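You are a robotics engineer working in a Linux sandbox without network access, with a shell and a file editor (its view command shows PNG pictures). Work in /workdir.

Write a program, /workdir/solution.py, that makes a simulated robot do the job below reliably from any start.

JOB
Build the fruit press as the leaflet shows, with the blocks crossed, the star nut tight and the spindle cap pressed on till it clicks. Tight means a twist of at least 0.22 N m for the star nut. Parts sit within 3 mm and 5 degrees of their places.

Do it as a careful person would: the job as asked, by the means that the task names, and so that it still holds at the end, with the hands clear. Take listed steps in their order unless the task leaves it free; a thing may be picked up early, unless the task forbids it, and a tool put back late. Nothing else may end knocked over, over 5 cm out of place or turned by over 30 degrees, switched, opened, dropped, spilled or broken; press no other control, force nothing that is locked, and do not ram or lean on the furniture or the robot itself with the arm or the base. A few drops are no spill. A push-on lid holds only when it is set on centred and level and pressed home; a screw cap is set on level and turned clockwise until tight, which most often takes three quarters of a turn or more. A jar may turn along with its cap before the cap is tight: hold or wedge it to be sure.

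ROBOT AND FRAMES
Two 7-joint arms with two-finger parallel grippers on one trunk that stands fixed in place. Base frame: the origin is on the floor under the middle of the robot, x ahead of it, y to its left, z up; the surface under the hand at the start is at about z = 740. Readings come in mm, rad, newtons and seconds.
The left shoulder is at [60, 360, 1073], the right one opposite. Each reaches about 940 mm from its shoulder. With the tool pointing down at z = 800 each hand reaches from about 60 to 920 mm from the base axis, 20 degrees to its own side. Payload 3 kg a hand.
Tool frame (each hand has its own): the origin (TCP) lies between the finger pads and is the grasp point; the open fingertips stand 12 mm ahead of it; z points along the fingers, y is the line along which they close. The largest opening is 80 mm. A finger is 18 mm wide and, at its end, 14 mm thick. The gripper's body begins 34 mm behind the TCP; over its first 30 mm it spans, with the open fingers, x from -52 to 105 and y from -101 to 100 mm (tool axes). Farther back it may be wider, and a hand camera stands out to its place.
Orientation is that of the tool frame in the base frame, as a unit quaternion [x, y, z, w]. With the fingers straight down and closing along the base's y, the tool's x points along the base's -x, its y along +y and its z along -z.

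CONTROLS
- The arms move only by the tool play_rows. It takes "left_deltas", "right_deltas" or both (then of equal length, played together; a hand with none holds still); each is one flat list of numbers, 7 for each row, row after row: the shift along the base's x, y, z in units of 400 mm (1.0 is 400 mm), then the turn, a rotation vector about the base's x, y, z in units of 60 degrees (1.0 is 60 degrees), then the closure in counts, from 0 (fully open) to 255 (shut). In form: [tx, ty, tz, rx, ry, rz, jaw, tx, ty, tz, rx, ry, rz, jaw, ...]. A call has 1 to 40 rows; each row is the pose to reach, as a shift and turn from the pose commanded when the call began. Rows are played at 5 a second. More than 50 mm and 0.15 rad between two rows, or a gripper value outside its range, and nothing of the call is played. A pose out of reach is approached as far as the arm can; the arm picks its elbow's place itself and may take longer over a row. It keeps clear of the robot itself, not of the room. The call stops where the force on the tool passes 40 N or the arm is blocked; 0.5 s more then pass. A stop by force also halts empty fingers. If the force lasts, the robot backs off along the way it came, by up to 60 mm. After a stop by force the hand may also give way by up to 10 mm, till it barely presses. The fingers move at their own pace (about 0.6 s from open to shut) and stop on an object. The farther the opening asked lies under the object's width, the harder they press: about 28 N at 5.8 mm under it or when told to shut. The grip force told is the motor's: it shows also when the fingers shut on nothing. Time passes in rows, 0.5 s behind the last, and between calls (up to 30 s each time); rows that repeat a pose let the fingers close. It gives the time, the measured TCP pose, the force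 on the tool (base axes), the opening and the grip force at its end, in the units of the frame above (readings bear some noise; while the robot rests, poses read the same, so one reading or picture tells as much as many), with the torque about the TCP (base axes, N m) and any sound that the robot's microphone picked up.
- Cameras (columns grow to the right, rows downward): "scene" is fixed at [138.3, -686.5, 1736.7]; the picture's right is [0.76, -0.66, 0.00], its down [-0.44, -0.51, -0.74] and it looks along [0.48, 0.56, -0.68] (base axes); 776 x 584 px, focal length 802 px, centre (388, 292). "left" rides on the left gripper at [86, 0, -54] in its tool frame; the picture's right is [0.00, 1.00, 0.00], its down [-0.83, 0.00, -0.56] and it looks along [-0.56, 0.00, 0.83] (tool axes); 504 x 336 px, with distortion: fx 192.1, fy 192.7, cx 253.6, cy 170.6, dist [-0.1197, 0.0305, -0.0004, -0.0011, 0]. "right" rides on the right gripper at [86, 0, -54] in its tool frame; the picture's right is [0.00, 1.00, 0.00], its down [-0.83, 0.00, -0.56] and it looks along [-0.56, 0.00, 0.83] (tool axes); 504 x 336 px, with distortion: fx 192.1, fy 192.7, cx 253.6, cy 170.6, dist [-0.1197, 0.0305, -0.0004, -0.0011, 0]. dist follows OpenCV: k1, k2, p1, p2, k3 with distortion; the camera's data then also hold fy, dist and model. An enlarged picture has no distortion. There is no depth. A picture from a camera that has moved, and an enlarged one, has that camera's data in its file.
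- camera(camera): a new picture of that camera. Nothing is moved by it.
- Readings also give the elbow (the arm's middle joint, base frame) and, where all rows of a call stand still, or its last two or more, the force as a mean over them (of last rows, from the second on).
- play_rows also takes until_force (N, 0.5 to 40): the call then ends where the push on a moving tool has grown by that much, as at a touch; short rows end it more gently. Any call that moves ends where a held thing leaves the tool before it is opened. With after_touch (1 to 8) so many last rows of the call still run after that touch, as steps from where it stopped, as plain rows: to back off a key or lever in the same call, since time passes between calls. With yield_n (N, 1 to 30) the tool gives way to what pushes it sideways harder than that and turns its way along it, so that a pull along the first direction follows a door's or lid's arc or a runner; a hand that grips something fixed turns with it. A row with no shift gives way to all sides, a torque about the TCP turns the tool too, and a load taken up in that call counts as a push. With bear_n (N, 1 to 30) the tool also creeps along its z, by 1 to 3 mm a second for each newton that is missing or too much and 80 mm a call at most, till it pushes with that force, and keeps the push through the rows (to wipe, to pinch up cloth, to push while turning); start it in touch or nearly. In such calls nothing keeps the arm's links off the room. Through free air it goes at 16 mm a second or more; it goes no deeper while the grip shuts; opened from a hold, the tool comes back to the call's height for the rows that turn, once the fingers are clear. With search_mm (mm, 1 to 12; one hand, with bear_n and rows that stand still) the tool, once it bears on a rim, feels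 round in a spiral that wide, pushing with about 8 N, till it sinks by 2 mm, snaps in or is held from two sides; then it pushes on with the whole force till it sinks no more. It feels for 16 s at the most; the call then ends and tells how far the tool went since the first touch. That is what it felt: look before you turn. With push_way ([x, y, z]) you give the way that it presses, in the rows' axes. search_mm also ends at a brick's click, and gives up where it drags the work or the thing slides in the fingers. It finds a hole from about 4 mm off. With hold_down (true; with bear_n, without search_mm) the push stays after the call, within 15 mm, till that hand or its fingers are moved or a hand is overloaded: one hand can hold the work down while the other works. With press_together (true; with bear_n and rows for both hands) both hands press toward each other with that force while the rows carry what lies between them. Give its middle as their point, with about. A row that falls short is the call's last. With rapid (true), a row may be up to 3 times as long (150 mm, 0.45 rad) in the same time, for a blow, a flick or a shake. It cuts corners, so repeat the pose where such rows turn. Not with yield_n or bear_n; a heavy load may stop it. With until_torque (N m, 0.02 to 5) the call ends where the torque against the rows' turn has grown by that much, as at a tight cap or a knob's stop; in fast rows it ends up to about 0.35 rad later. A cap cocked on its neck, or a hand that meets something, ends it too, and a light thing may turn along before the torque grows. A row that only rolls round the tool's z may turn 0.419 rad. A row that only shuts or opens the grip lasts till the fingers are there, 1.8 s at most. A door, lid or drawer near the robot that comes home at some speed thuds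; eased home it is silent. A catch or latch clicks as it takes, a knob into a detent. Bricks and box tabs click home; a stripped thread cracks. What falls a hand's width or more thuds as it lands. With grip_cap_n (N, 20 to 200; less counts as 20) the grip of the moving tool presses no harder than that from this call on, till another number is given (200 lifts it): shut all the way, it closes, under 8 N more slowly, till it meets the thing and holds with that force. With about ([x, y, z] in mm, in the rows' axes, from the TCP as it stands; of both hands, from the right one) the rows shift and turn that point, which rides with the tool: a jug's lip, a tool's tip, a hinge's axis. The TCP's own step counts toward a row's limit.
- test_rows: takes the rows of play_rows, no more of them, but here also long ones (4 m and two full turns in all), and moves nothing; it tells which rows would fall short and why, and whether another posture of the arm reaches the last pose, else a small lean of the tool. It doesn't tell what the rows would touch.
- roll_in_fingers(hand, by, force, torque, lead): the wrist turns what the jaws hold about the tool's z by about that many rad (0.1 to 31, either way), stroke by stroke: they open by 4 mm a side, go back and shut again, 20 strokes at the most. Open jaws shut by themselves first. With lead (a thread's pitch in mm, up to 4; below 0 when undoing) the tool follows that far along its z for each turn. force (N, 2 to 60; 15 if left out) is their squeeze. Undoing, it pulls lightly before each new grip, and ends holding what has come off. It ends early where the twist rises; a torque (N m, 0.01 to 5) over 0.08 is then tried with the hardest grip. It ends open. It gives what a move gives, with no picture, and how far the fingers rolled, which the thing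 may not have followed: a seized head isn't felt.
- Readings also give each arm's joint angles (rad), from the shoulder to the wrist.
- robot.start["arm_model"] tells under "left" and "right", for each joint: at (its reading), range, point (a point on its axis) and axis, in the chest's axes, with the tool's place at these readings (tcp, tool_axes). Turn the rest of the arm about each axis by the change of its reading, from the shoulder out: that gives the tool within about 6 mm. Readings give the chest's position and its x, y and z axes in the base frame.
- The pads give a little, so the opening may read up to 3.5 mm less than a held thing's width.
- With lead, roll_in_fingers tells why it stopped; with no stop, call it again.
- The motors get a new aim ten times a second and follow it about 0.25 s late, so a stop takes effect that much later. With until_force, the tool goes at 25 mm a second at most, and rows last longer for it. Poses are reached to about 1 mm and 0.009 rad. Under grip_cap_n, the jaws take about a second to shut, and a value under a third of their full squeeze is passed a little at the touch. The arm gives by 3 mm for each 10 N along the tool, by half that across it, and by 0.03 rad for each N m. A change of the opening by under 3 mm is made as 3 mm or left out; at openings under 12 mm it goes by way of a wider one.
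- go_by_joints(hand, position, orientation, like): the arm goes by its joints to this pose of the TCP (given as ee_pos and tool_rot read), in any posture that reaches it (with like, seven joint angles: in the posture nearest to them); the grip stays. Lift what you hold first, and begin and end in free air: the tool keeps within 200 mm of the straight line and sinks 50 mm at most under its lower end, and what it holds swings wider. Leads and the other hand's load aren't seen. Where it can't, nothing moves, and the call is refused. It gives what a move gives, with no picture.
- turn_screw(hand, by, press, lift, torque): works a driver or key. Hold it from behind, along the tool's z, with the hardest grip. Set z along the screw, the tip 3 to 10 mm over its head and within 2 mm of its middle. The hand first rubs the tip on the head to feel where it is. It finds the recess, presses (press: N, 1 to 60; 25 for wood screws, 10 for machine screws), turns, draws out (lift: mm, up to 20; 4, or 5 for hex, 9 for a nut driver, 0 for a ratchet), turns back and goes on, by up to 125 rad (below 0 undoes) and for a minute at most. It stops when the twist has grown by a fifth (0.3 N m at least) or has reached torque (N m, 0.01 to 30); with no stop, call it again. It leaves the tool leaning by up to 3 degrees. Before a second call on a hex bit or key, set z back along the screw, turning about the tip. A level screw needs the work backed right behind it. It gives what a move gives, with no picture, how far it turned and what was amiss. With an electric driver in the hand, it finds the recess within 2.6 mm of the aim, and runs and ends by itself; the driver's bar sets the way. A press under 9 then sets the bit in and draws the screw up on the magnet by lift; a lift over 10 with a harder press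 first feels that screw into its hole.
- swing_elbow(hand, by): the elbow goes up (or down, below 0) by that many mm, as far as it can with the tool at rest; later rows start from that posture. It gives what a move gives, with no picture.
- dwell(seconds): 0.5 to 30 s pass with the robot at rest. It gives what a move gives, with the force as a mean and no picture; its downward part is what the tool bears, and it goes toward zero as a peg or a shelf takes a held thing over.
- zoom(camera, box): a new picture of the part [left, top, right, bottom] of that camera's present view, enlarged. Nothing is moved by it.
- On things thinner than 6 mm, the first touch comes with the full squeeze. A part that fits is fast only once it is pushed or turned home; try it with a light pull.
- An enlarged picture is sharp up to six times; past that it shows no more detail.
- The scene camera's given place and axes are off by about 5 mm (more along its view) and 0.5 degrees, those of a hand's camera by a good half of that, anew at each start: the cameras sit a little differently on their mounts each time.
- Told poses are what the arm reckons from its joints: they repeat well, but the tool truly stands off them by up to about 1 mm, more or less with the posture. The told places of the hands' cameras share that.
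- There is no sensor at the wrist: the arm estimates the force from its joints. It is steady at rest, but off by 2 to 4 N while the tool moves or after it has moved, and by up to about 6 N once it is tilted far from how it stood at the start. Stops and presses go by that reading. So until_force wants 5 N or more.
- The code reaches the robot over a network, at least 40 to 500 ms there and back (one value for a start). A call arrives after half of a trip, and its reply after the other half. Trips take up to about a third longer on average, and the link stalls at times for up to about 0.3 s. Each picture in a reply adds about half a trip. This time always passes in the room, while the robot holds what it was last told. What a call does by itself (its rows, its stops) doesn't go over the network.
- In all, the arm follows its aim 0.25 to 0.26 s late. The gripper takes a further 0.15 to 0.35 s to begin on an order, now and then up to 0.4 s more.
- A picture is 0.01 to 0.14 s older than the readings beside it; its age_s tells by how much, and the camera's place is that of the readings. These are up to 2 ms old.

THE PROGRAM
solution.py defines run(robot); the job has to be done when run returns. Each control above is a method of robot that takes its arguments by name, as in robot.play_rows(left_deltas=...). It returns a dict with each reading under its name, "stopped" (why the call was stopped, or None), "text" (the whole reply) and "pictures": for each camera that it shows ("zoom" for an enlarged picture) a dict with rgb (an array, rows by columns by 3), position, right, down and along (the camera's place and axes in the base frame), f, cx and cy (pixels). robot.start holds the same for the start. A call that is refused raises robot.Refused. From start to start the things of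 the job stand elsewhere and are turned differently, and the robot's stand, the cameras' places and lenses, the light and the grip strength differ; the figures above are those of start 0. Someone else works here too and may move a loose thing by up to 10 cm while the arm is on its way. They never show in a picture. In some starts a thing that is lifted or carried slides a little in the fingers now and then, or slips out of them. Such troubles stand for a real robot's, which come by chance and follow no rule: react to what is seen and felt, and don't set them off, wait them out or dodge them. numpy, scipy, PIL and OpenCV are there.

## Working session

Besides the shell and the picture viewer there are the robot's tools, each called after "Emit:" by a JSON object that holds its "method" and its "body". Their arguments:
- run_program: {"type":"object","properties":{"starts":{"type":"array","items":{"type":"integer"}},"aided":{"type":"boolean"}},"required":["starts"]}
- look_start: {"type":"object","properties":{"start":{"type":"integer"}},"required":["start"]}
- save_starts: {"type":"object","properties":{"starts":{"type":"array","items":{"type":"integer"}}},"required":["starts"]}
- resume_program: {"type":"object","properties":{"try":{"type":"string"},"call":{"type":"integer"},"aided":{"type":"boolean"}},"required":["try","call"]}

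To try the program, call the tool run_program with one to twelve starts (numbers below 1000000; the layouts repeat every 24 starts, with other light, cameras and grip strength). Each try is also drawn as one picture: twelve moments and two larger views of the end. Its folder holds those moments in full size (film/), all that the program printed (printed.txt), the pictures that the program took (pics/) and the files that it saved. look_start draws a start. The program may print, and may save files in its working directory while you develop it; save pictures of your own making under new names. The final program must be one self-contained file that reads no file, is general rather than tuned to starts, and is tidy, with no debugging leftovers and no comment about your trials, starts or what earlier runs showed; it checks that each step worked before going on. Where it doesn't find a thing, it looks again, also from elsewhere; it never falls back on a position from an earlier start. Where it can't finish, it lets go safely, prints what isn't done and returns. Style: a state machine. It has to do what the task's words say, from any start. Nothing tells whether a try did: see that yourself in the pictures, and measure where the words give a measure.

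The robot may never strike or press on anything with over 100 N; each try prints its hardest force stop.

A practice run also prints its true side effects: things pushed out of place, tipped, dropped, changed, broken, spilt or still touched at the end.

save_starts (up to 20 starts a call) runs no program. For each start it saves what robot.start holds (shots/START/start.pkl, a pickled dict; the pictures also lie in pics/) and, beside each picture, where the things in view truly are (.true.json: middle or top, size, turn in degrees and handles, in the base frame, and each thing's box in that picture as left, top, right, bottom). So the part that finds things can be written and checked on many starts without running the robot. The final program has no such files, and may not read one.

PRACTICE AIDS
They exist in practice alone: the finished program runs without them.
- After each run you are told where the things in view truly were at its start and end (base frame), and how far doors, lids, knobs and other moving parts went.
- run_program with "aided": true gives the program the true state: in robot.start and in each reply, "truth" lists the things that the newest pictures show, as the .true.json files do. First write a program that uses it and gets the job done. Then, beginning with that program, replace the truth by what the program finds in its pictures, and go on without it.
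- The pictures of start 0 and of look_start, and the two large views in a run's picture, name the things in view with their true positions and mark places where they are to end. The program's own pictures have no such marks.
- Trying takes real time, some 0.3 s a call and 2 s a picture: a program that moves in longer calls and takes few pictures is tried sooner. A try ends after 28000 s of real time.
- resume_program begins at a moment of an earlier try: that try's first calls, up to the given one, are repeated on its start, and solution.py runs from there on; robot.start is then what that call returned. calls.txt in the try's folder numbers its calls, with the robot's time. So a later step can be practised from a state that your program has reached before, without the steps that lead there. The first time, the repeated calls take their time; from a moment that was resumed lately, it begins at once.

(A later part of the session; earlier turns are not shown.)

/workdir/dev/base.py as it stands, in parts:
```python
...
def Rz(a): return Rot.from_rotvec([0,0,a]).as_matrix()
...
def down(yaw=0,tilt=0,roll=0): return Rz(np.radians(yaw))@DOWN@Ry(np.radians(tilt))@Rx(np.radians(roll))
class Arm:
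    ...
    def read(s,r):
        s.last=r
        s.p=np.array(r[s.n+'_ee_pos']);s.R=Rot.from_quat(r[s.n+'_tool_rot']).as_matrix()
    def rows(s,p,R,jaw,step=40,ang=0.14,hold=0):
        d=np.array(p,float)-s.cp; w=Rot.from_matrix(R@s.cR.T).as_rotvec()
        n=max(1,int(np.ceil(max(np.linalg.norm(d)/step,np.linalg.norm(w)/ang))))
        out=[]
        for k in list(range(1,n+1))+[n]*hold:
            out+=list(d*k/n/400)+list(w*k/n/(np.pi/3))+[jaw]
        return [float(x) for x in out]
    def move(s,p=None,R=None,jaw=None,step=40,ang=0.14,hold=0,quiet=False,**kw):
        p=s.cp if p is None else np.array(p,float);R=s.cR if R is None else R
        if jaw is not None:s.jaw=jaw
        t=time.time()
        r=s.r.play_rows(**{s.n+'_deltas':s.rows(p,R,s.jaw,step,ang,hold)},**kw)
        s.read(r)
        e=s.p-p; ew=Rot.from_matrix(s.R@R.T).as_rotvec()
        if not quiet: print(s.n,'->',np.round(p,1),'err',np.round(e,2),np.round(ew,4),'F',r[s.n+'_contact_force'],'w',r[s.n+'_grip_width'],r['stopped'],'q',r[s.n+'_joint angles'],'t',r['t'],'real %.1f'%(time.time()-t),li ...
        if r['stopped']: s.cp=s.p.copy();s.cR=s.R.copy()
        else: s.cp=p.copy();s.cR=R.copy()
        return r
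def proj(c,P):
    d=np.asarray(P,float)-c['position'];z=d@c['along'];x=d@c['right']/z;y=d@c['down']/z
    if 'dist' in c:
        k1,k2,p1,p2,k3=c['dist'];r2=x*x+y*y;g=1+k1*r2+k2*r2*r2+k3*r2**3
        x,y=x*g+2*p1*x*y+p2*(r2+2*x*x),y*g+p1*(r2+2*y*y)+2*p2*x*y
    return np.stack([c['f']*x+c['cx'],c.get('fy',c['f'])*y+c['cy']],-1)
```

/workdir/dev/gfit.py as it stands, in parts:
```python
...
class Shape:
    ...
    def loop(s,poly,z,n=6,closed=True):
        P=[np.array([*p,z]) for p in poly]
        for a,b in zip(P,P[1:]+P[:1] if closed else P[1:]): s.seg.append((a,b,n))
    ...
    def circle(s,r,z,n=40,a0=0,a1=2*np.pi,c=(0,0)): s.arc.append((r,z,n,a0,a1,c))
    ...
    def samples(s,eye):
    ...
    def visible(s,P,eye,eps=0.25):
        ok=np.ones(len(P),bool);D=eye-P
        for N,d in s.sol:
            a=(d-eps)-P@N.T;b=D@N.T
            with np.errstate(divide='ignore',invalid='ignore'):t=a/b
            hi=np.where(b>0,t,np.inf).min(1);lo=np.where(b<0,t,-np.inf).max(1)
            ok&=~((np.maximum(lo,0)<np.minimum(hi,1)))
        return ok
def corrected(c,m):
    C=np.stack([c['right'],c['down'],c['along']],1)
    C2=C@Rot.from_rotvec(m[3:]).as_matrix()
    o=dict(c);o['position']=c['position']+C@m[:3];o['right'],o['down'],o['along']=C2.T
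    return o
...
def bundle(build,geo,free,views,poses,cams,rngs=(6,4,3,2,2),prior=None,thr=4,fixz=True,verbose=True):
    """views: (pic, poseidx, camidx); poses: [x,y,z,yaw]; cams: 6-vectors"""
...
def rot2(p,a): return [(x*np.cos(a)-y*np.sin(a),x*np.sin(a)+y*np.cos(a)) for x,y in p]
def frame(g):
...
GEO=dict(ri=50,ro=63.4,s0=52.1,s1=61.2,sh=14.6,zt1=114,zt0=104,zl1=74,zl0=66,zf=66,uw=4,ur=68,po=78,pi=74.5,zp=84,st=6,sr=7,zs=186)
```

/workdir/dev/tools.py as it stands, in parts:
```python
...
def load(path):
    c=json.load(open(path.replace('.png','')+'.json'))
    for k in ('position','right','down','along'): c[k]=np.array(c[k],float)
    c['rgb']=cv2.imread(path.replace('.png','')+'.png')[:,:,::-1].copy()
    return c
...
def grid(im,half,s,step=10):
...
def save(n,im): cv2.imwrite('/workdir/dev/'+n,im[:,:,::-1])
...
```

View /workdir/dev/m.png

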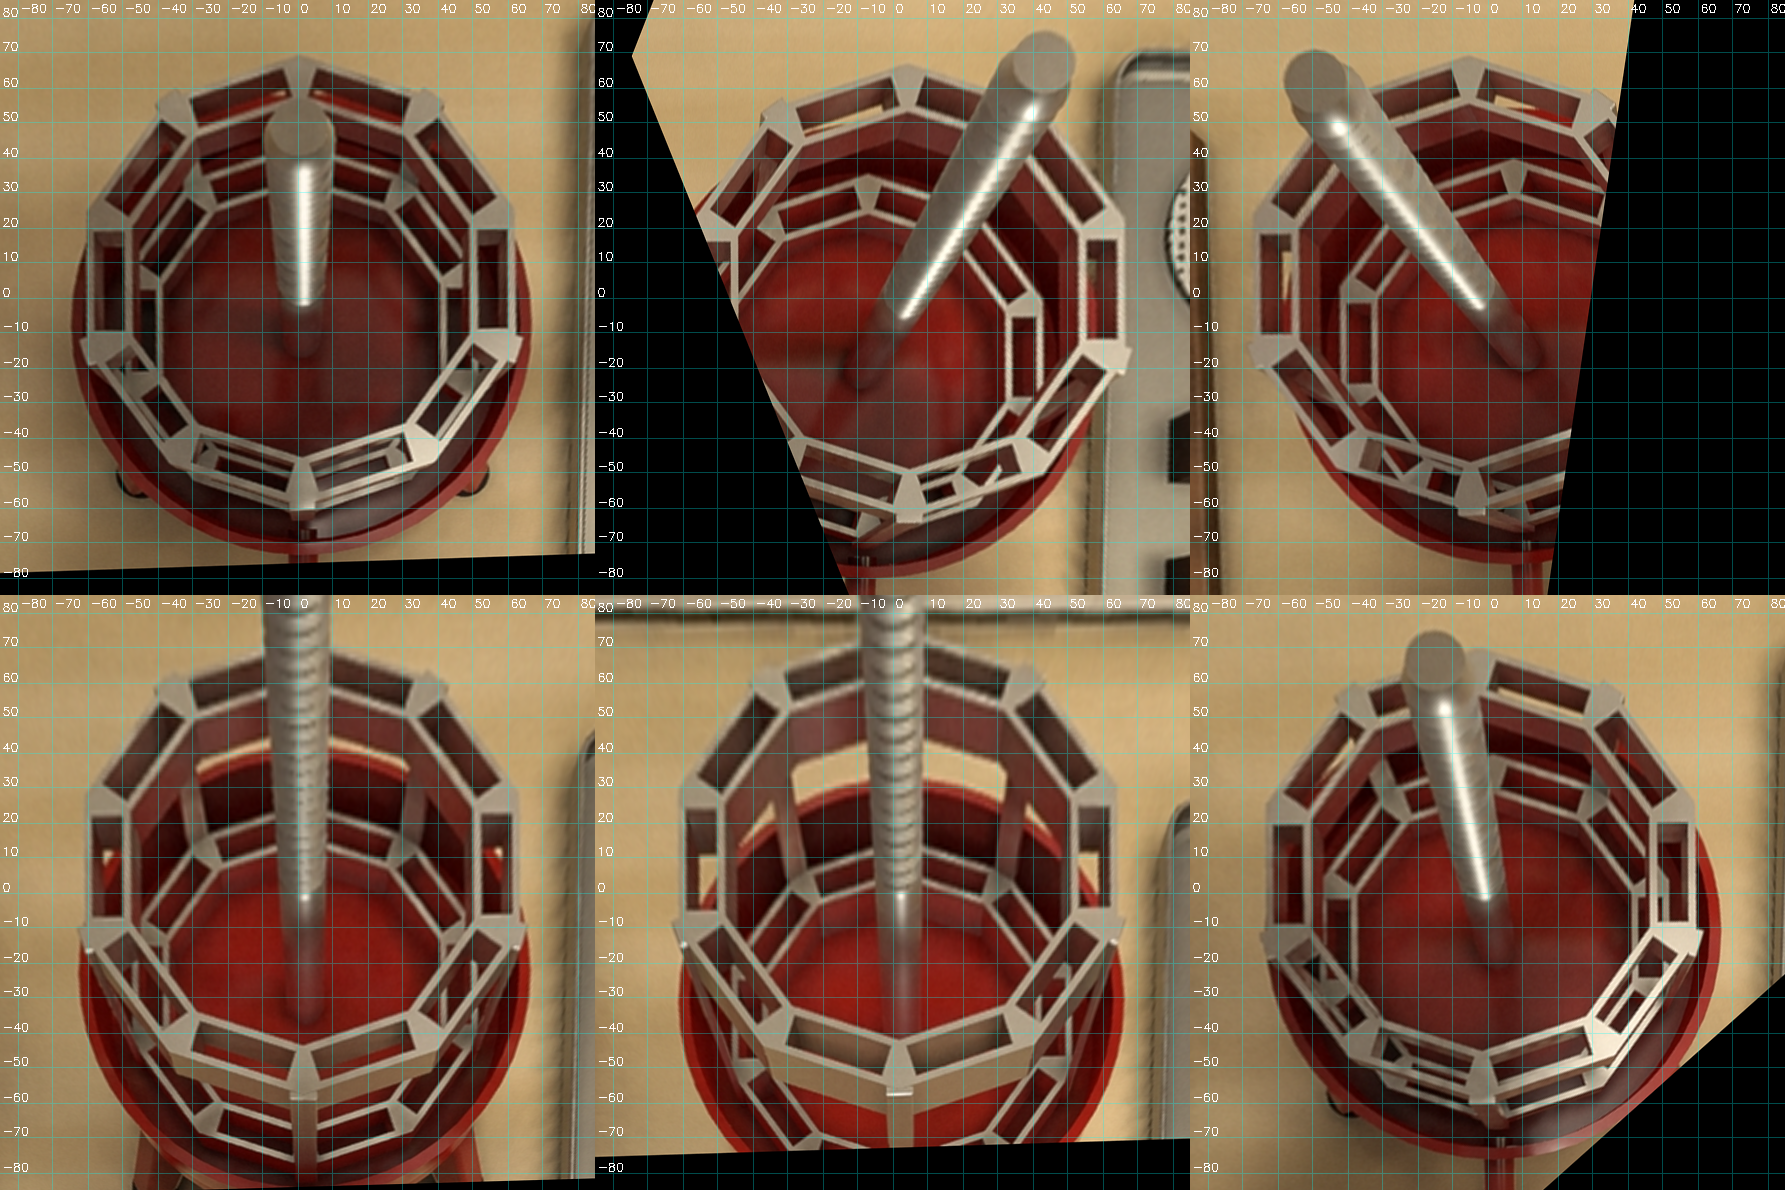

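```bash
cd /workdir/dev; cat >> gfit.py <<'EOF'
def field(c,blur=1.0):
    im=cv2.GaussianBlur(c['rgb'].astype(np.float32),(0,0),0.7)
    gx=cv2.Sobel(im,cv2.CV_32F,1,0)/8;gy=cv2.Sobel(im,cv2.CV_32F,0,1)/8
    xx,yy,xy=(gx*gx).sum(2),(gy*gy).sum(2),(gx*gy).sum(2)
    m=cv2.dilate(xx+yy,np.ones((5,5)))+16
    return cv2.GaussianBlur(np.dstack([(xx-yy)/m,2*xy/m]),(0,0),blur)
def coarse(c,sh,pose,dx,dz,dyaw,blur=1.0):
    F=field(c,blur);h,w=F.shape[:2];best=(-9,None)
    for a in dyaw:
        R=Rz(pose[3]+a);p=np.array(pose[:3],float);eye=R.T@(c['position']-p)
        P,T=sh.samples(eye);v=sh.visible(P,eye);P=P[v]@R.T+p;T=T[v]@R.T
        d=proj(c,P+.1*T)-proj(c,P);al=2*np.arctan2(d[:,0],-d[:,1])
        for z in dz:
            O=np.array([(x,y,z) for x in dx for y in dx])
            uv=(proj(c,P[None]+O[:,None])-.5).astype(np.float32)
            f=cv2.remap(F,uv[...,0],uv[...,1],cv2.INTER_LINEAR)
            s=(f[...,0]*np.cos(al)+f[...,1]*np.sin(al)).mean(1);k=s.argmax()
            if s[k]>best[0]:best=(s[k],np.r_[p+O[k],pose[3]+a])
    return best
EOF
cat > g1.py <<'EOF'
from gfit import *
d='/workdir/runs/005_start3/pics/'
C=[load(d+n+'_zoom') for n in ('004','011','015','018','022','025','029')]
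g=dict(GEO)
def top(g):
    s=frame(g); s.seg=[e for e in s.seg if e[0][2]==g['zt1']]; s.arc=s.arc[2:];s.sil=[];s.arc=[]; return s
ps=[]
for c in C:
    b=coarse(c,top(g),[730,-52,740,np.radians(-92)],np.arange(-12,12.1,.75),np.arange(-12,4,1),np.radians([-1,0,1]));print(b);ps.append(b[1])
V=[(c,k,0) for k,c in enumerate(C)]
g,ps,cs,ims=bundle(top,g,['ri','s0','s1','sh'],V,ps,[[0]*6],rngs=(2,2,2),fixz=False)
save('m.png',np.vstack([np.hstack([ims[0],ims[3]]),np.hstack([ims[4],ims[5]])]))
pickle.dump((g,ps,cs),open('g1.pkl','wb'))
EOF
time python3 g1.py
```

```text
(np.float64(0.43163451065739045), array([737.5       , -53.5       , 733.        ,  -1.60570291]))
(np.float64(0.3586784161881544), array([734.5       , -58.75      , 735.        ,  -1.60570291]))
(np.float64(0.2967883216636639), array([736.75      , -45.25      , 735.        ,  -1.60570291]))
(np.float64(0.4342603248137262), array([740.5       , -53.5       , 737.        ,  -1.60570291]))
(np.float64(0.4103972172793296), array([742.        , -54.25      , 738.        ,  -1.60570291]))
(np.float64(0.4151530854263864), array([739.        , -49.75      , 734.        ,  -1.60570291]))
(np.float64(0.4316099087050898), array([736.75      , -56.5       , 734.        ,  -1.60570291]))
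rng 2 n 1793 med 0.072
rng 2 n 1794 med 0.07
rng 2 n 1794 med 0.07
{'ri': (49.82, 0.02), 's0': (52.13, 0.02), 's1': (61.16, 0.02), 'sh': (14.61, 0.02)}
[[737.366 -53.52  732.964  -1.602]
 [734.137 -58.269 735.156  -1.602]
 [736.461 -45.883 735.468  -1.602]
 [740.601 -53.823 736.604  -1.602]
 [741.674 -54.087 738.168  -1.602]
 [738.569 -50.066 733.848  -1.602]
 [736.501 -56.427 733.908  -1.602]]
[[ 1.560e-02 -3.538e-01  4.430e-02  1.000e-04 -1.600e-03  1.200e-03]]
real	0m6.460s
user	0m5.935s
sys	0m1.420s
```

```bash
cd /workdir/dev; cat > g2.py <<'EOF'
from gfit import *
d='/workdir/runs/005_start3/pics/'
C=[load(d+n+'_zoom') for n in ('004','011','015','018','022','025','029')]
g,ps,cs=pickle.load(open('g1.pkl','rb'))
def top(g):
    s=frame(g); s.seg=[e for e in s.seg if e[0][2]==g['zt1']]; s.sil=[];s.arc=[]; return s
Q=np.array([[50,0,114],[-50,0,114],[0,50,114],[0,-50,114.]])
def res(x):
    return np.concatenate([(proj(corrected(c,x[4:]),Q@Rz(x[3]).T+x[:3])-proj(corrected(c,cs[0]),Q@Rz(p[3]).T+p[:3])).ravel() for c,p in zip(C,ps)])
r=least_squares(res,np.r_[ps.mean(0),np.zeros(6)]);print(r.x.round(4),r.fun.std())
V=[(c,0,0) for c in C]
g,ps,cs,ims=bundle(top,g,['ri','s0','s1','sh','ro'],V,[r.x[:4]],[r.x[4:]],rngs=(2,2,2),fixz=False)
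pickle.dump((g,ps,cs),open('g2.pkl','wb'))
# heights: scan each feature in z and r
def scan(mk,zs,rs):
    out=[]
    sh0=frame(g)
    for z in zs:
        for r_ in rs:
            tot=0;n=0
            for c in C:
                cc=corrected(c,cs[0]);F=c.setdefault('F',field(c,.5));R=Rz(ps[0][3]);eye=R.T@(cc['position']-ps[0][:3])
                P,T=mk(z,r_).samples(eye);P=P@R.T+ps[0][:3];T=T@R.T
                dd=proj(cc,P+.1*T)-proj(cc,P);al=2*np.arctan2(dd[:,0],-dd[:,1]);uv=(proj(cc,P)-.5).astype(np.float32)
                f=cv2.remap(F,uv[None,:,0],uv[None,:,1],cv2.INTER_LINEAR)[0]
                tot+=(f[:,0]*np.cos(al)+f[:,1]*np.sin(al)).mean()
            out.append((round(tot/len(C),3),z,r_))
    out.sort(reverse=True);keep=[]
    for o in out:
        if all(abs(o[1]-k[1])>2.5 or abs(o[2]-k[2])>1.5 for k in keep):keep.append(tuple(map(float,o)))
    print(keep[:7])
def circ(z,r): s=Shape();s.circle(r,z,60);return s
def deca(z,r):
    s=Shape();tn=np.tan(np.pi/10)
    for k in range(10):s.loop(rot2([(r,-r*tn),(r,r*tn)],k*np.pi/5),z,6,False)
    return s
scan(circ,np.arange(40,100,1.),np.arange(66,84,.5))
scan(circ,np.arange(175,200,.5),np.arange(4,8,.25))
scan(circ,np.arange(50,85,.5),np.arange(6,8,.25))
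scan(deca,np.arange(50,112,.5),[49.8,63.4])
EOF
time python3 g2.py
```

```text
[ 7.336289e+02 -5.260200e+01  7.400597e+02 -1.612200e+00  2.599000e+00
  2.601000e-01 -7.855200e+00 -5.000000e-04 -1.070000e-02  6.700000e-03] 0.23052397016005924
rng 2 n 1796 med 0.19
rng 2 n 1797 med 0.192
rng 2 n 1797 med 0.198
{'ri': (49.87, 0.04), 's0': (52.2, 0.04), 's1': (61.23, 0.05), 'sh': (14.63, 0.02), 'ro': (63.47, 0.05)}
[[733.709 -52.526 740.033  -1.61 ]]
[[ 2.3211e+00  1.7130e-01 -8.0843e+00 -1.4000e-03 -8.6000e-03  6.1000e-03]]
[(0.309, 76.0, 76.5), (0.289, 76.0, 80.5), (0.247, 79.0, 76.5), (0.237, 73.0, 76.5), (0.234, 73.0, 81.0), (0.217, 79.0, 80.5), (0.202, 86.0, 77.0)]
[(0.358, 187.0, 5.5), (0.176, 183.0, 7.0), (0.048, 186.0, 7.25), (0.045, 180.0, 7.0), (0.038, 198.0, 5.0), (0.027, 177.0, 7.0), (0.024, 189.0, 7.25)]
[(0.099, 56.5, 6.0), (0.089, 60.0, 7.0), (0.078, 54.5, 7.75), (0.077, 50.0, 7.75), (0.073, 66.0, 7.25), (0.07, 69.0, 7.25), (0.067, 63.0, 7.25)]
[(0.43, 69.5, 49.8), (0.398, 70.0, 63.4), (0.322, 111.5, 63.4), (0.311, 104.5, 49.8), (0.26, 66.5, 63.4), (0.256, 73.0, 49.8), (0.215, 111.5, 49.8)]
real	4m10.488s
user	4m8.622s
sys	0m0.124s
```

```bash
cd /workdir/dev; export OMP_NUM_THREADS=1 OPENBLAS_NUM_THREADS=1; cat > g3.py <<'EOF'
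from gfit import *
d='/workdir/runs/005_start3/pics/'
C=[load(d+n+'_zoom') for n in ('004','011','015','018','022','025','029')]
g,ps,cs=pickle.load(open('g2.pkl','rb'))
g.update(zt0=104.5,zl1=69.7,zl0=60,zf=58,po=80.5,pi=76.5,zp=76,zs=187,st=5.5,sr=7,ur=69)
V=[(c,k,k) for k,c in enumerate(C)]
C2=[corrected(c,cs[0]) for c in C]
V=[(c,0,k) for k,c in enumerate(C2)]
g,ps,cs,ims=bundle(frame,g,[k for k in g if k not in('zf','zt1','ro')],V,ps,[[0]*6]*7,rngs=(3,2,2),prior=[.4,.4,.4,.002,.002,.002])
save('m.png',np.vstack([np.hstack([ims[0],ims[3]]),np.hstack([ims[4],ims[1]])]))
EOF
time python3 g3.py
```

```text
rng 3 n 4429 med 0.107
rng 2 n 4377 med 0.096
rng 2 n 4372 med 0.095
{'ri': (49.83, 0.02), 's0': (52.17, 0.02), 's1': (61.16, 0.02), 'sh': (14.59, 0.01), 'zt0': (103.94, 0.05), 'zl1': (69.71, 0.04), 'zl0': (59.92, 0.11), 'uw': (3.91, 0.06), 'ur': (67.91, 0.04), 'po': (80.75, 0.03), 'pi': (76.66, 0.03), 'zp': (75.46, 0.08), 'st': (5.5, 0.03), 'sr': (7.08, 0.02), 'zs': (186.83, 0.05)}
[[733.418 -52.398 740.033  -1.61 ]]
[[-4.281e-01  1.220e-01  2.290e-02  1.000e-03  2.000e-03  1.800e-03]
 [-1.031e-01  3.003e-01 -8.900e-03  9.000e-04 -4.000e-04 -1.400e-03]
 [-1.320e-01 -4.480e-02 -2.690e-02  1.000e-04  1.300e-03  4.000e-04]
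 [ 2.773e-01  2.020e-02  1.742e-01  1.300e-03 -1.000e-04 -1.200e-03]
 [ 6.650e-01  2.256e-01 -3.151e-01  9.000e-04 -1.000e-04 -3.100e-03]
 [-2.961e-01 -2.700e-02  4.390e-02  7.000e-04  2.400e-03  1.600e-03]
 [-2.120e-01 -1.673e-01 -8.290e-02  1.600e-03  3.000e-04  6.000e-04]]
real	0m5.568s
user	0m5.259s
sys	0m0.144s
```

View /workdir/dev/m.png

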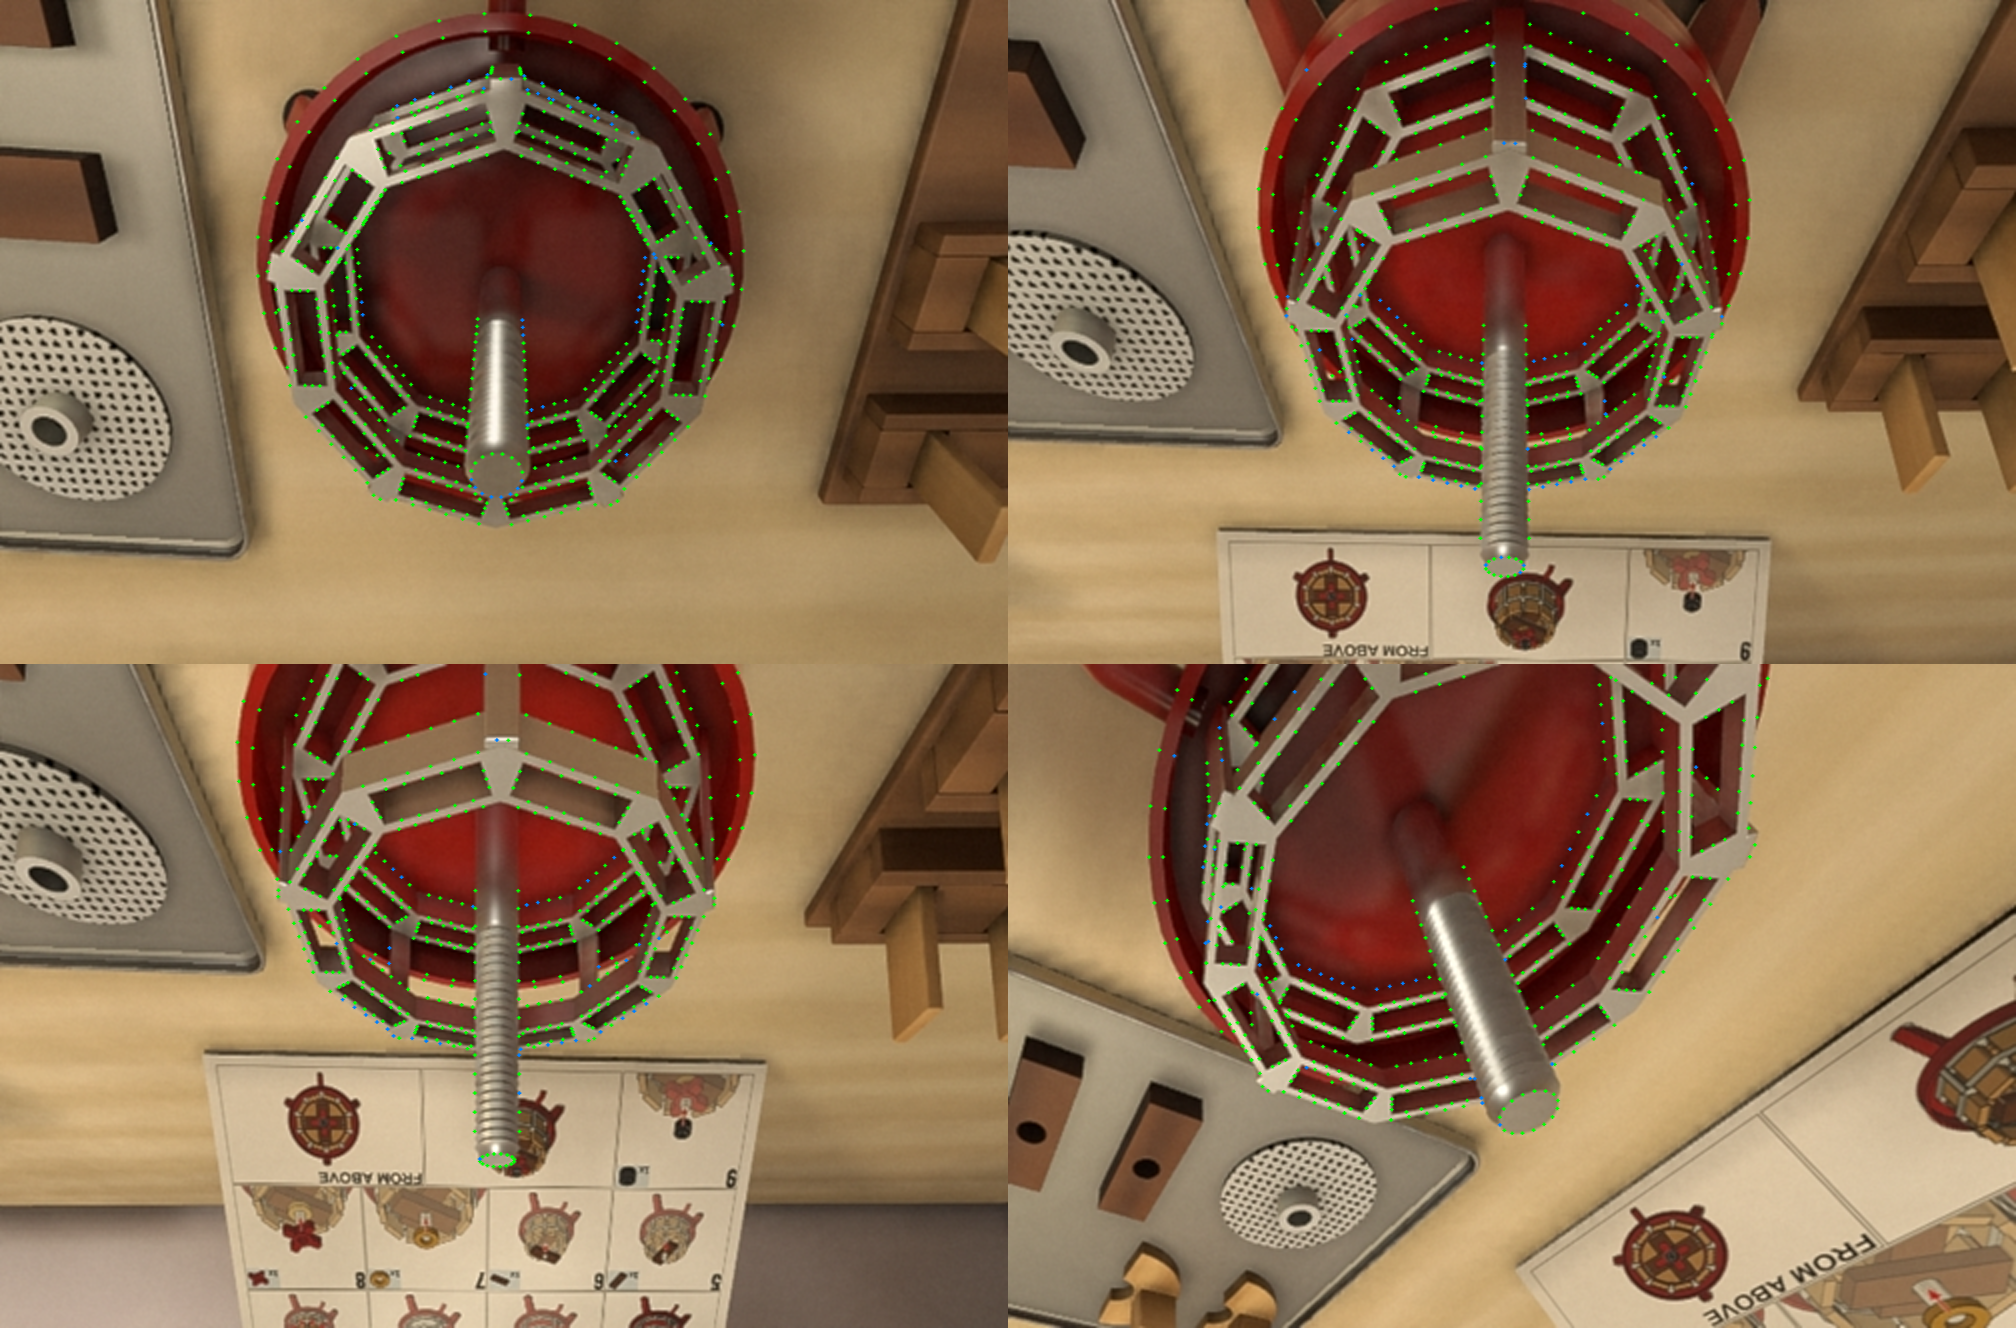

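```bash
cd /workdir; python3 - <<'EOF'
s=open('dev/base.py').read()
s=s.replace("if r['stopped']: s.cp","if r['stopped'] or np.linalg.norm(e)>4 or np.linalg.norm(ew)>.03: print(r['text'][:300]); s.cp")
open('dev/base.py','w').write(s)
EOF
cat > dev/e2.py <<'EOF'
def run(robot):
    L=Arm(robot,'left');Rr=Arm(robot,'right')
    log=[]
    def shot(cam,P,half,tag,pc=None):
        W,H=(776,584) if cam=='scene' else (504,336)
        pc=pc or robot.camera(camera=cam)['pictures'][cam]
        u,v=proj(pc,P);a=W/H
        u=np.clip(u,half*a,W-half*a);v=np.clip(v,half,H-half)
        z=robot.zoom(camera=cam,box=[float(u-half*a),float(v-half),float(u+half*a),float(v+half)])
        log.append((tag,z['pictures']['zoom'],L.p.copy(),L.R.copy(),Rr.p.copy(),Rr.R.copy()))
    sc=robot.start['pictures']['scene']
    L.move([560,400,1100],down(0))
    # scene camera looks along +y, downward: hold the right hand square to it
    P=np.array([640,-170,1080.])
    al=P-sc['position'];al/=np.linalg.norm(al)
    y=al;z=np.array([0,0,-1.]);z-=y*(z@y);z/=np.linalg.norm(z);R=np.stack([np.cross(y,z),y,z],1)
    Rr.move(P,R,jaw=160,hold=3)
    shot('scene',P-R[:,2]*50,100,'side',sc)
    shot('scene',P-R[:,2]*10,49,'sidez',sc)
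    R2=R@Rz(np.pi/2)
    Rr.move(P,R2,hold=3)
    shot('scene',P-R[:,2]*50,120,'front',sc)
    shot('scene',P-R[:,2]*10,49,'frontz',sc)
    R3=R@Rz(np.pi/4)
    Rr.move(P,R3,jaw=0,hold=3)
    shot('scene',P-R[:,2]*10,49,'obl',sc)
    Rr.move([600,-250,1000],down(0),jaw=160,hold=3)
    shot('right',Rr.p,50,'own')
    t=robot.test_rows(right_deltas=Rr.rows([950,-250,1000],down(0),0));print(t)
    for d in ([.3,0,0],[.3,0,0],[0,.3,0],[0,.3,0],[0,0,-.3],[-.5,-.5,0],[1,0,0],[0,0,-3],[0,0,-20]):
        Rr.move(Rr.cp+d,hold=1)
    for k in range(3): Rr.move(Rr.cp,hold=1)
    Rr.move(Rr.cp,Rz(.005)@Rr.cR,hold=1)
    for j in (255,230,200,100,0): r=Rr.move(jaw=j);print(r['right_grip_force'])
    pickle.dump(log,open('log.pkl','wb'))
EOF
cat dev/base.py dev/e2.py > solution.py
```

```text
(no output)
```

Emit:
{"method": "run_program", "body": {"starts": [1]}}

```text
start 1: the program ran to its end; ended at 37 s after 31 calls; force stops 0; side effects: none; picture: runs/006_start1/film.png
truly, at the start (base frame, mm): fruit press frame middle [735.0, 118.0, 833.0], turned -66.0 degrees; press stave middle [808.0, 486.0, 790.0], turned -3.0 degrees; press stave middle [805.0, 436.0, 790.0], turned -3.0 degrees; press stave middle [802.0, 386.0, 790.0], turned -3.0 degrees; press stave middle [799.0, 336.0, 790.0], turned -3.0 degrees; press stave middle [797.0, 286.0, 790.0], turned -3.0 degrees; press stave middle [733.0, 490.0, 790.0], turned -3.0 degrees; press stave middle [730.0, 440.0, 790.0], turned -3.0 degrees; press stave middle [727.0, 390.0, 790.0], turned -3.0 degrees; press stave middle [724.0, 341.0, 790.0], turned -3.0 degrees; press stave middle [722.0, 291.0, 790.0], turned -3.0 degrees; drain plate middle [804.0, -110.0, 753.0], turned -88.0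 degrees; half plate middle [839.0, -235.0, 767.0], turned -88.0 degrees; press block middle [705.0, -114.0, 753.0], turned -88.0 degrees; half plate middle [759.0, -239.0, 767.0], turned -88.0 degrees; press block middle [640.0, -117.0, 753.0], turned -88.0 degrees
truly, at the end (base frame, mm): fruit press frame middle [735.0, 118.0, 833.0], turned -66.0 degrees; press stave middle [808.0, 486.0, 790.0], turned -3.0 degrees; press stave middle [805.0, 436.0, 790.0], turned -3.0 degrees; press stave middle [802.0, 386.0, 790.0], turned -3.0 degrees; press stave middle [799.0, 336.0, 790.0], turned -3.0 degrees; press stave middle [797.0, 286.0, 790.0], turned -3.0 degrees; press stave middle [733.0, 490.0, 790.0], turned -3.0 degrees; press stave middle [730.0, 440.0, 790.0], turned -3.0 degrees; press stave middle [727.0, 390.0, 790.0], turned -3.0 degrees; press stave middle [724.0, 341.0, 790.0], turned -3.0 degrees; press stave middle [722.0, 291.0, 790.0], turned -3.0 degrees; drain plate middle [804.0, -110.0, 753.0], turned -88.0 degrees; half plate middle [839.0, -235.0, 767.0], turned -88.0 degrees; press block middle [705.0, -114.0, 753.0], turned -88.0 degrees; half plate middle [759.0, -239.0, 767.0], turned -88.0 degrees; press block middle [640.0, -117.0, 753.0], turned -88.0 degrees
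] t 19.7 real 1.4 []
right -> [ 600.6 -249.4  999.7] err [0.6 0.3 0.4] [-0.006 -0.002  0.   ] F [0.0, 0.0, 1.9] w 29.9 None q [0.63, 0.103, -0.433, 2.145, 0.047, 0.902, 0.169] t 20.9 real 1.9 []
right -> [ 600.1 -249.9  999.7] err [-0.1  0.1  0.3] [-0.006 -0.002  0.   ] F [0.3, -0.3, 2.0] w 29.9 None q [0.63, 0.099, -0.433, 2.15, 0.045, 0.902, 0.171] t 22.0 real 1.1 []
right -> [ 601.1 -249.9  999.7] err [ 0.  -0.2  0.3] [-0.006 -0.002 -0.002] F [0.4, -0.5, 2.3] w 29.9 None q [0.628, 0.101, -0.433, 2.147, 0.047, 0.902, 0.169] t 23.1 real 1.2 []
right -> [ 601.1 -249.9  996.7] err [-0.2 -0.1  0.2] [-0.006 -0.002 -0.002] F [1.0, -0.5, 2.0] w 29.9 None q [0.628, 0.106, -0.433, 2.15, 0.049, 0.895, 0.168] t 24.2 real 1.3 []
right -> [ 601.1 -249.9  976.7] err [ 0.3 -0.3  0.3] [0.002 0.    0.   ] F [1.0, -0.2, 1.1] w 29.9 None q [0.618, 0.138, -0.426, 2.166, 0.079, 0.85, 0.145] t 25.3 real 1.1 []
right -> [ 601.1 -249.9  976.7] err [ 0.2 -0.2  0.3] [0.002 0.    0.   ] F [1.1, -0.2, 1.0] w 29.9 None q [0.618, 0.138, -0.426, 2.168, 0.079, 0.85, 0.145] t 26.4 real 1.9 []
right -> [ 601.1 -249.9  976.7] err [ 0.2 -0.2  0.2] [0.002 0.    0.   ] F [1.2, 0.0, 1.1] w 29.9 None q [0.618, 0.138, -0.426, 2.168, 0.079, 0.85, 0.145] t 27.5 real 1.1 []
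right -> [ 601.1 -249.9  976.7] err [ 0.2 -0.2  0.2] [0.002 0.    0.   ] F [1.1, -0.3, 1.0] w 29.9 None q [0.618, 0.138, -0.426, 2.168, 0.079, 0.85, 0.145] t 28.6 real 1.2 []
right -> [ 601.1 -249.9  976.7] err [ 0.2 -0.2  0.2] [ 0.002  0.    -0.005] F [1.1, -0.2, 1.1] w 29.9 None q [0.618, 0.138, -0.426, 2.168, 0.079, 0.85, 0.145] t 29.8 real 1.3 []
right -> [ 601.1 -249.9  976.7] err [ 0.2 -0.2  0.3] [0.002 0.    0.003] F [1.1, -0.5, 1.0] w 0.0 None q [0.618, 0.138, -0.426, 2.168, 0.079, 0.85, 0.136] t 31.1 real 1.5 []
19.0
right -> [ 601.1 -249.9  976.7] err [ 0.2 -0.2  0.2] [0.002 0.    0.003] F [1.1, -0.4, 1.0] w 8.2 None q [0.618, 0.138, -0.426, 2.168, 0.079, 0.85, 0.136] t 32.4 real 2.1 []
0.1
right -> [ 601.1 -249.9  976.7] err [ 0.2 -0.2  0.2] [0.002 0.    0.003] F [1.1, -0.6, 0.9] w 17.0 None q [0.618, 0.138, -0.426, 2.168, 0.079, 0.85, 0.136] t 33.5 real 1.2 []
0.0
right -> [ 601.1 -249.9  976.7] err [ 0.2 -0.2  0.2] [0.002 0.    0.003] F [1.0, -0.6, 1.0] w 49.0 None q [0.618, 0.138, -0.426, 2.168, 0.079, 0.85, 0.136] t 35.0 real 1.6 []
0.0
right -> [ 601.1 -249.9  976.7] err [ 0.2 -0.2  0.2] [0.002 0.    0.003] F [1.1, -0.4, 0.8] w 79.9 None q [0.618, 0.138, -0.426, 2.168, 0.079, 0.85, 0.136] t 36.5 real 1.7 []
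0.0
```

```bash
cd /workdir; cut -c1-420 runs/006_start1/printed.txt | head -14; cd dev; python3 - <<'EOF'
from tools import *
L=pickle.load(open('/workdir/runs/006_start1/log.pkl','rb'))
ims=[]
for tag,c,_,_,p,R in L:
    for k in ('position','right','down','along'): c[k]=np.array(c[k])
    if tag in('side','front','sidez','frontz'):
        half,s=(120,3.3) if tag[-1]!='z' else (44,9)
        n=int(2*half*s); g=(np.arange(n)+.5)/s-half; X,Y=np.meshgrid(g,g)
        z0=-70 if half>100 else -20
        ax=R[:,0] if tag.startswith('side') else R[:,1]
        P=p+X[...,None]*ax+(Y[...,None]+z0)*R[:,2]
        uv=proj(c,P).astype(np.float32)-.5
        im=cv2.remap(c['rgb'],uv[...,0],uv[...,1],cv2.INTER_CUBIC)
        im=(255*(im/255.)**.7).astype(np.uint8)
        ims.append(grid(im,half,s)[:792,:792])
save('m.png',np.vstack([np.hstack(ims[:2]),np.hstack(ims[2:])]))
a=(255*(L[4][1]['rgb']/255.)**.5).astype(np.uint8);b=cv2.resize((255*(L[5][1]['rgb']/255.)**.5).astype(np.uint8),(886,584))
save('m2.png',np.hstack([a,b]))
EOF
```

```text
left -> [ 560.  400. 1100.] err [ 0.2 -0.1 -0.1] [0.002 0.    0.002] F [1.4, 0.4, 1.6] w 79.9 None q [-0.07, -0.157, -0.009, 2.175, -0.003, 1.126, -0.075] t 0.9 real 0.9 []
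right -> [ 640. -170. 1080.] err [-0.3 -0.3 -0.2] [ 0.004  -0.0006 -0.0017] F [-0.4, 0.7, 2.3] w 29.6 None q [0.463, 0.36, 0.021, 1.578, -0.518, 1.538, 0.625] t 3.4 real 2.4 []
right -> [ 640. -170. 1080.] err [ 0.4 -0.1  0.4] [ 0.0045 -0.0003 -0.0002] F [0.7, 0.0, 1.2] w 29.6 None q [0.97, 0.415, -0.593, 1.588, -0.314, 1.47, 2.066] t 7.9 real 3.5 []
right -> [ 640. -170. 1080.] err [0.  0.  0.2] [0.0009 0.0007 0.0031] F [0.1, 0.4, 0.9] w 79.9 None q [0.881, 0.393, -0.482, 1.59, -0.363, 1.478, 1.309] t 11.1 real 2.9 []
right -> [ 600. -250. 1000.] err [-0.2  0.1  0. ] [-0.006 -0.002  0.   ] F [0.3, 1.3, 2.1] w 29.9 None q [0.63, 0.099, -0.435, 2.15, 0.045, 0.902, 0.169] t 14.4 real 3.3 []
{'stopped': None, 'text': 'right hand would fall short: row 7, 8, 9 (row 7: the arm is stretched; short by 26.0 mm and 0.0 rad; no clear posture reaches the last pose from here)', 'right hand would fall short': 'row 7, 8, 9 (row 7: the arm is stretched; short by 26.0 mm and 0.0 rad; no clear posture reaches the last pose from here)', 'pictures': {}}
right -> [ 600.3 -250.  1000. ] err [-0.4  0.   0. ] [-0.006 -0.002  0.   ] F [0.4, 1.4, 2.0] w 29.9 None q [0.63, 0.099, -0.435, 2.15, 0.045, 0.902, 0.171] t 16.4 real 1.2 []
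right -> [ 600.6 -250.  1000. ] err [ 0.3 -0.1  0.1] [-0.006 -0.002 -0.002] F [-0.1, 1.4, 1.6] w 29.9 None q [0.628, 0.101, -0.435, 2.147, 0.047, 0.902, 0.169] t 17.5 real 1.2 []
right -> [ 600.6 -249.7 1000. ] err [ 0.2 -0.4  0.1] [-0.006 -0.002  0.   ] F [0.0, 1.3, 1.5] w 29.9 None q [0.628, 0.101, -0.435, 2.147, 0.047, 0.902, 0.169] t 18.6 real 1.3 []
right -> [ 600.6 -249.4 1000. ] err [0.6 0.4 0.1] [-0.006 -0.002  0.   ] F [0.2, 0.0, 1.7] w 29.9 None q [0.63, 0.103, -0.433, 2.145, 0.047, 0.902, 0.169] t 19.7 real 1.4 []
right -> [ 600.6 -249.4  999.7] err [0.6 0.3 0.4] [-0.006 -0.002  0.   ] F [0.0, 0.0, 1.9] w 29.9 None q [0.63, 0.103, -0.433, 2.145, 0.047, 0.902, 0.169] t 20.9 real 1.9 []
right -> [ 600.1 -249.9  999.7] err [-0.1  0.1  0.3] [-0.006 -0.002  0.   ] F [0.3, -0.3, 2.0] w 29.9 None q [0.63, 0.099, -0.433, 2.15, 0.045, 0.902, 0.171] t 22.0 real 1.1 []
right -> [ 601.1 -249.9  999.7] err [ 0.  -0.2  0.3] [-0.006 -0.002 -0.002] F [0.4, -0.5, 2.3] w 29.9 None q [0.628, 0.101, -0.433, 2.147, 0.047, 0.902, 0.169] t 23.1 real 1.2 []
right -> [ 601.1 -249.9  996.7] err [-0.2 -0.1  0.2] [-0.006 -0.002 -0.002] F [1.0, -0.5, 2.0] w 29.9 None q [0.628, 0.106, -0.433, 2.15, 0.049, 0.895, 0.168] t 24.2 real 1.3 []
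```

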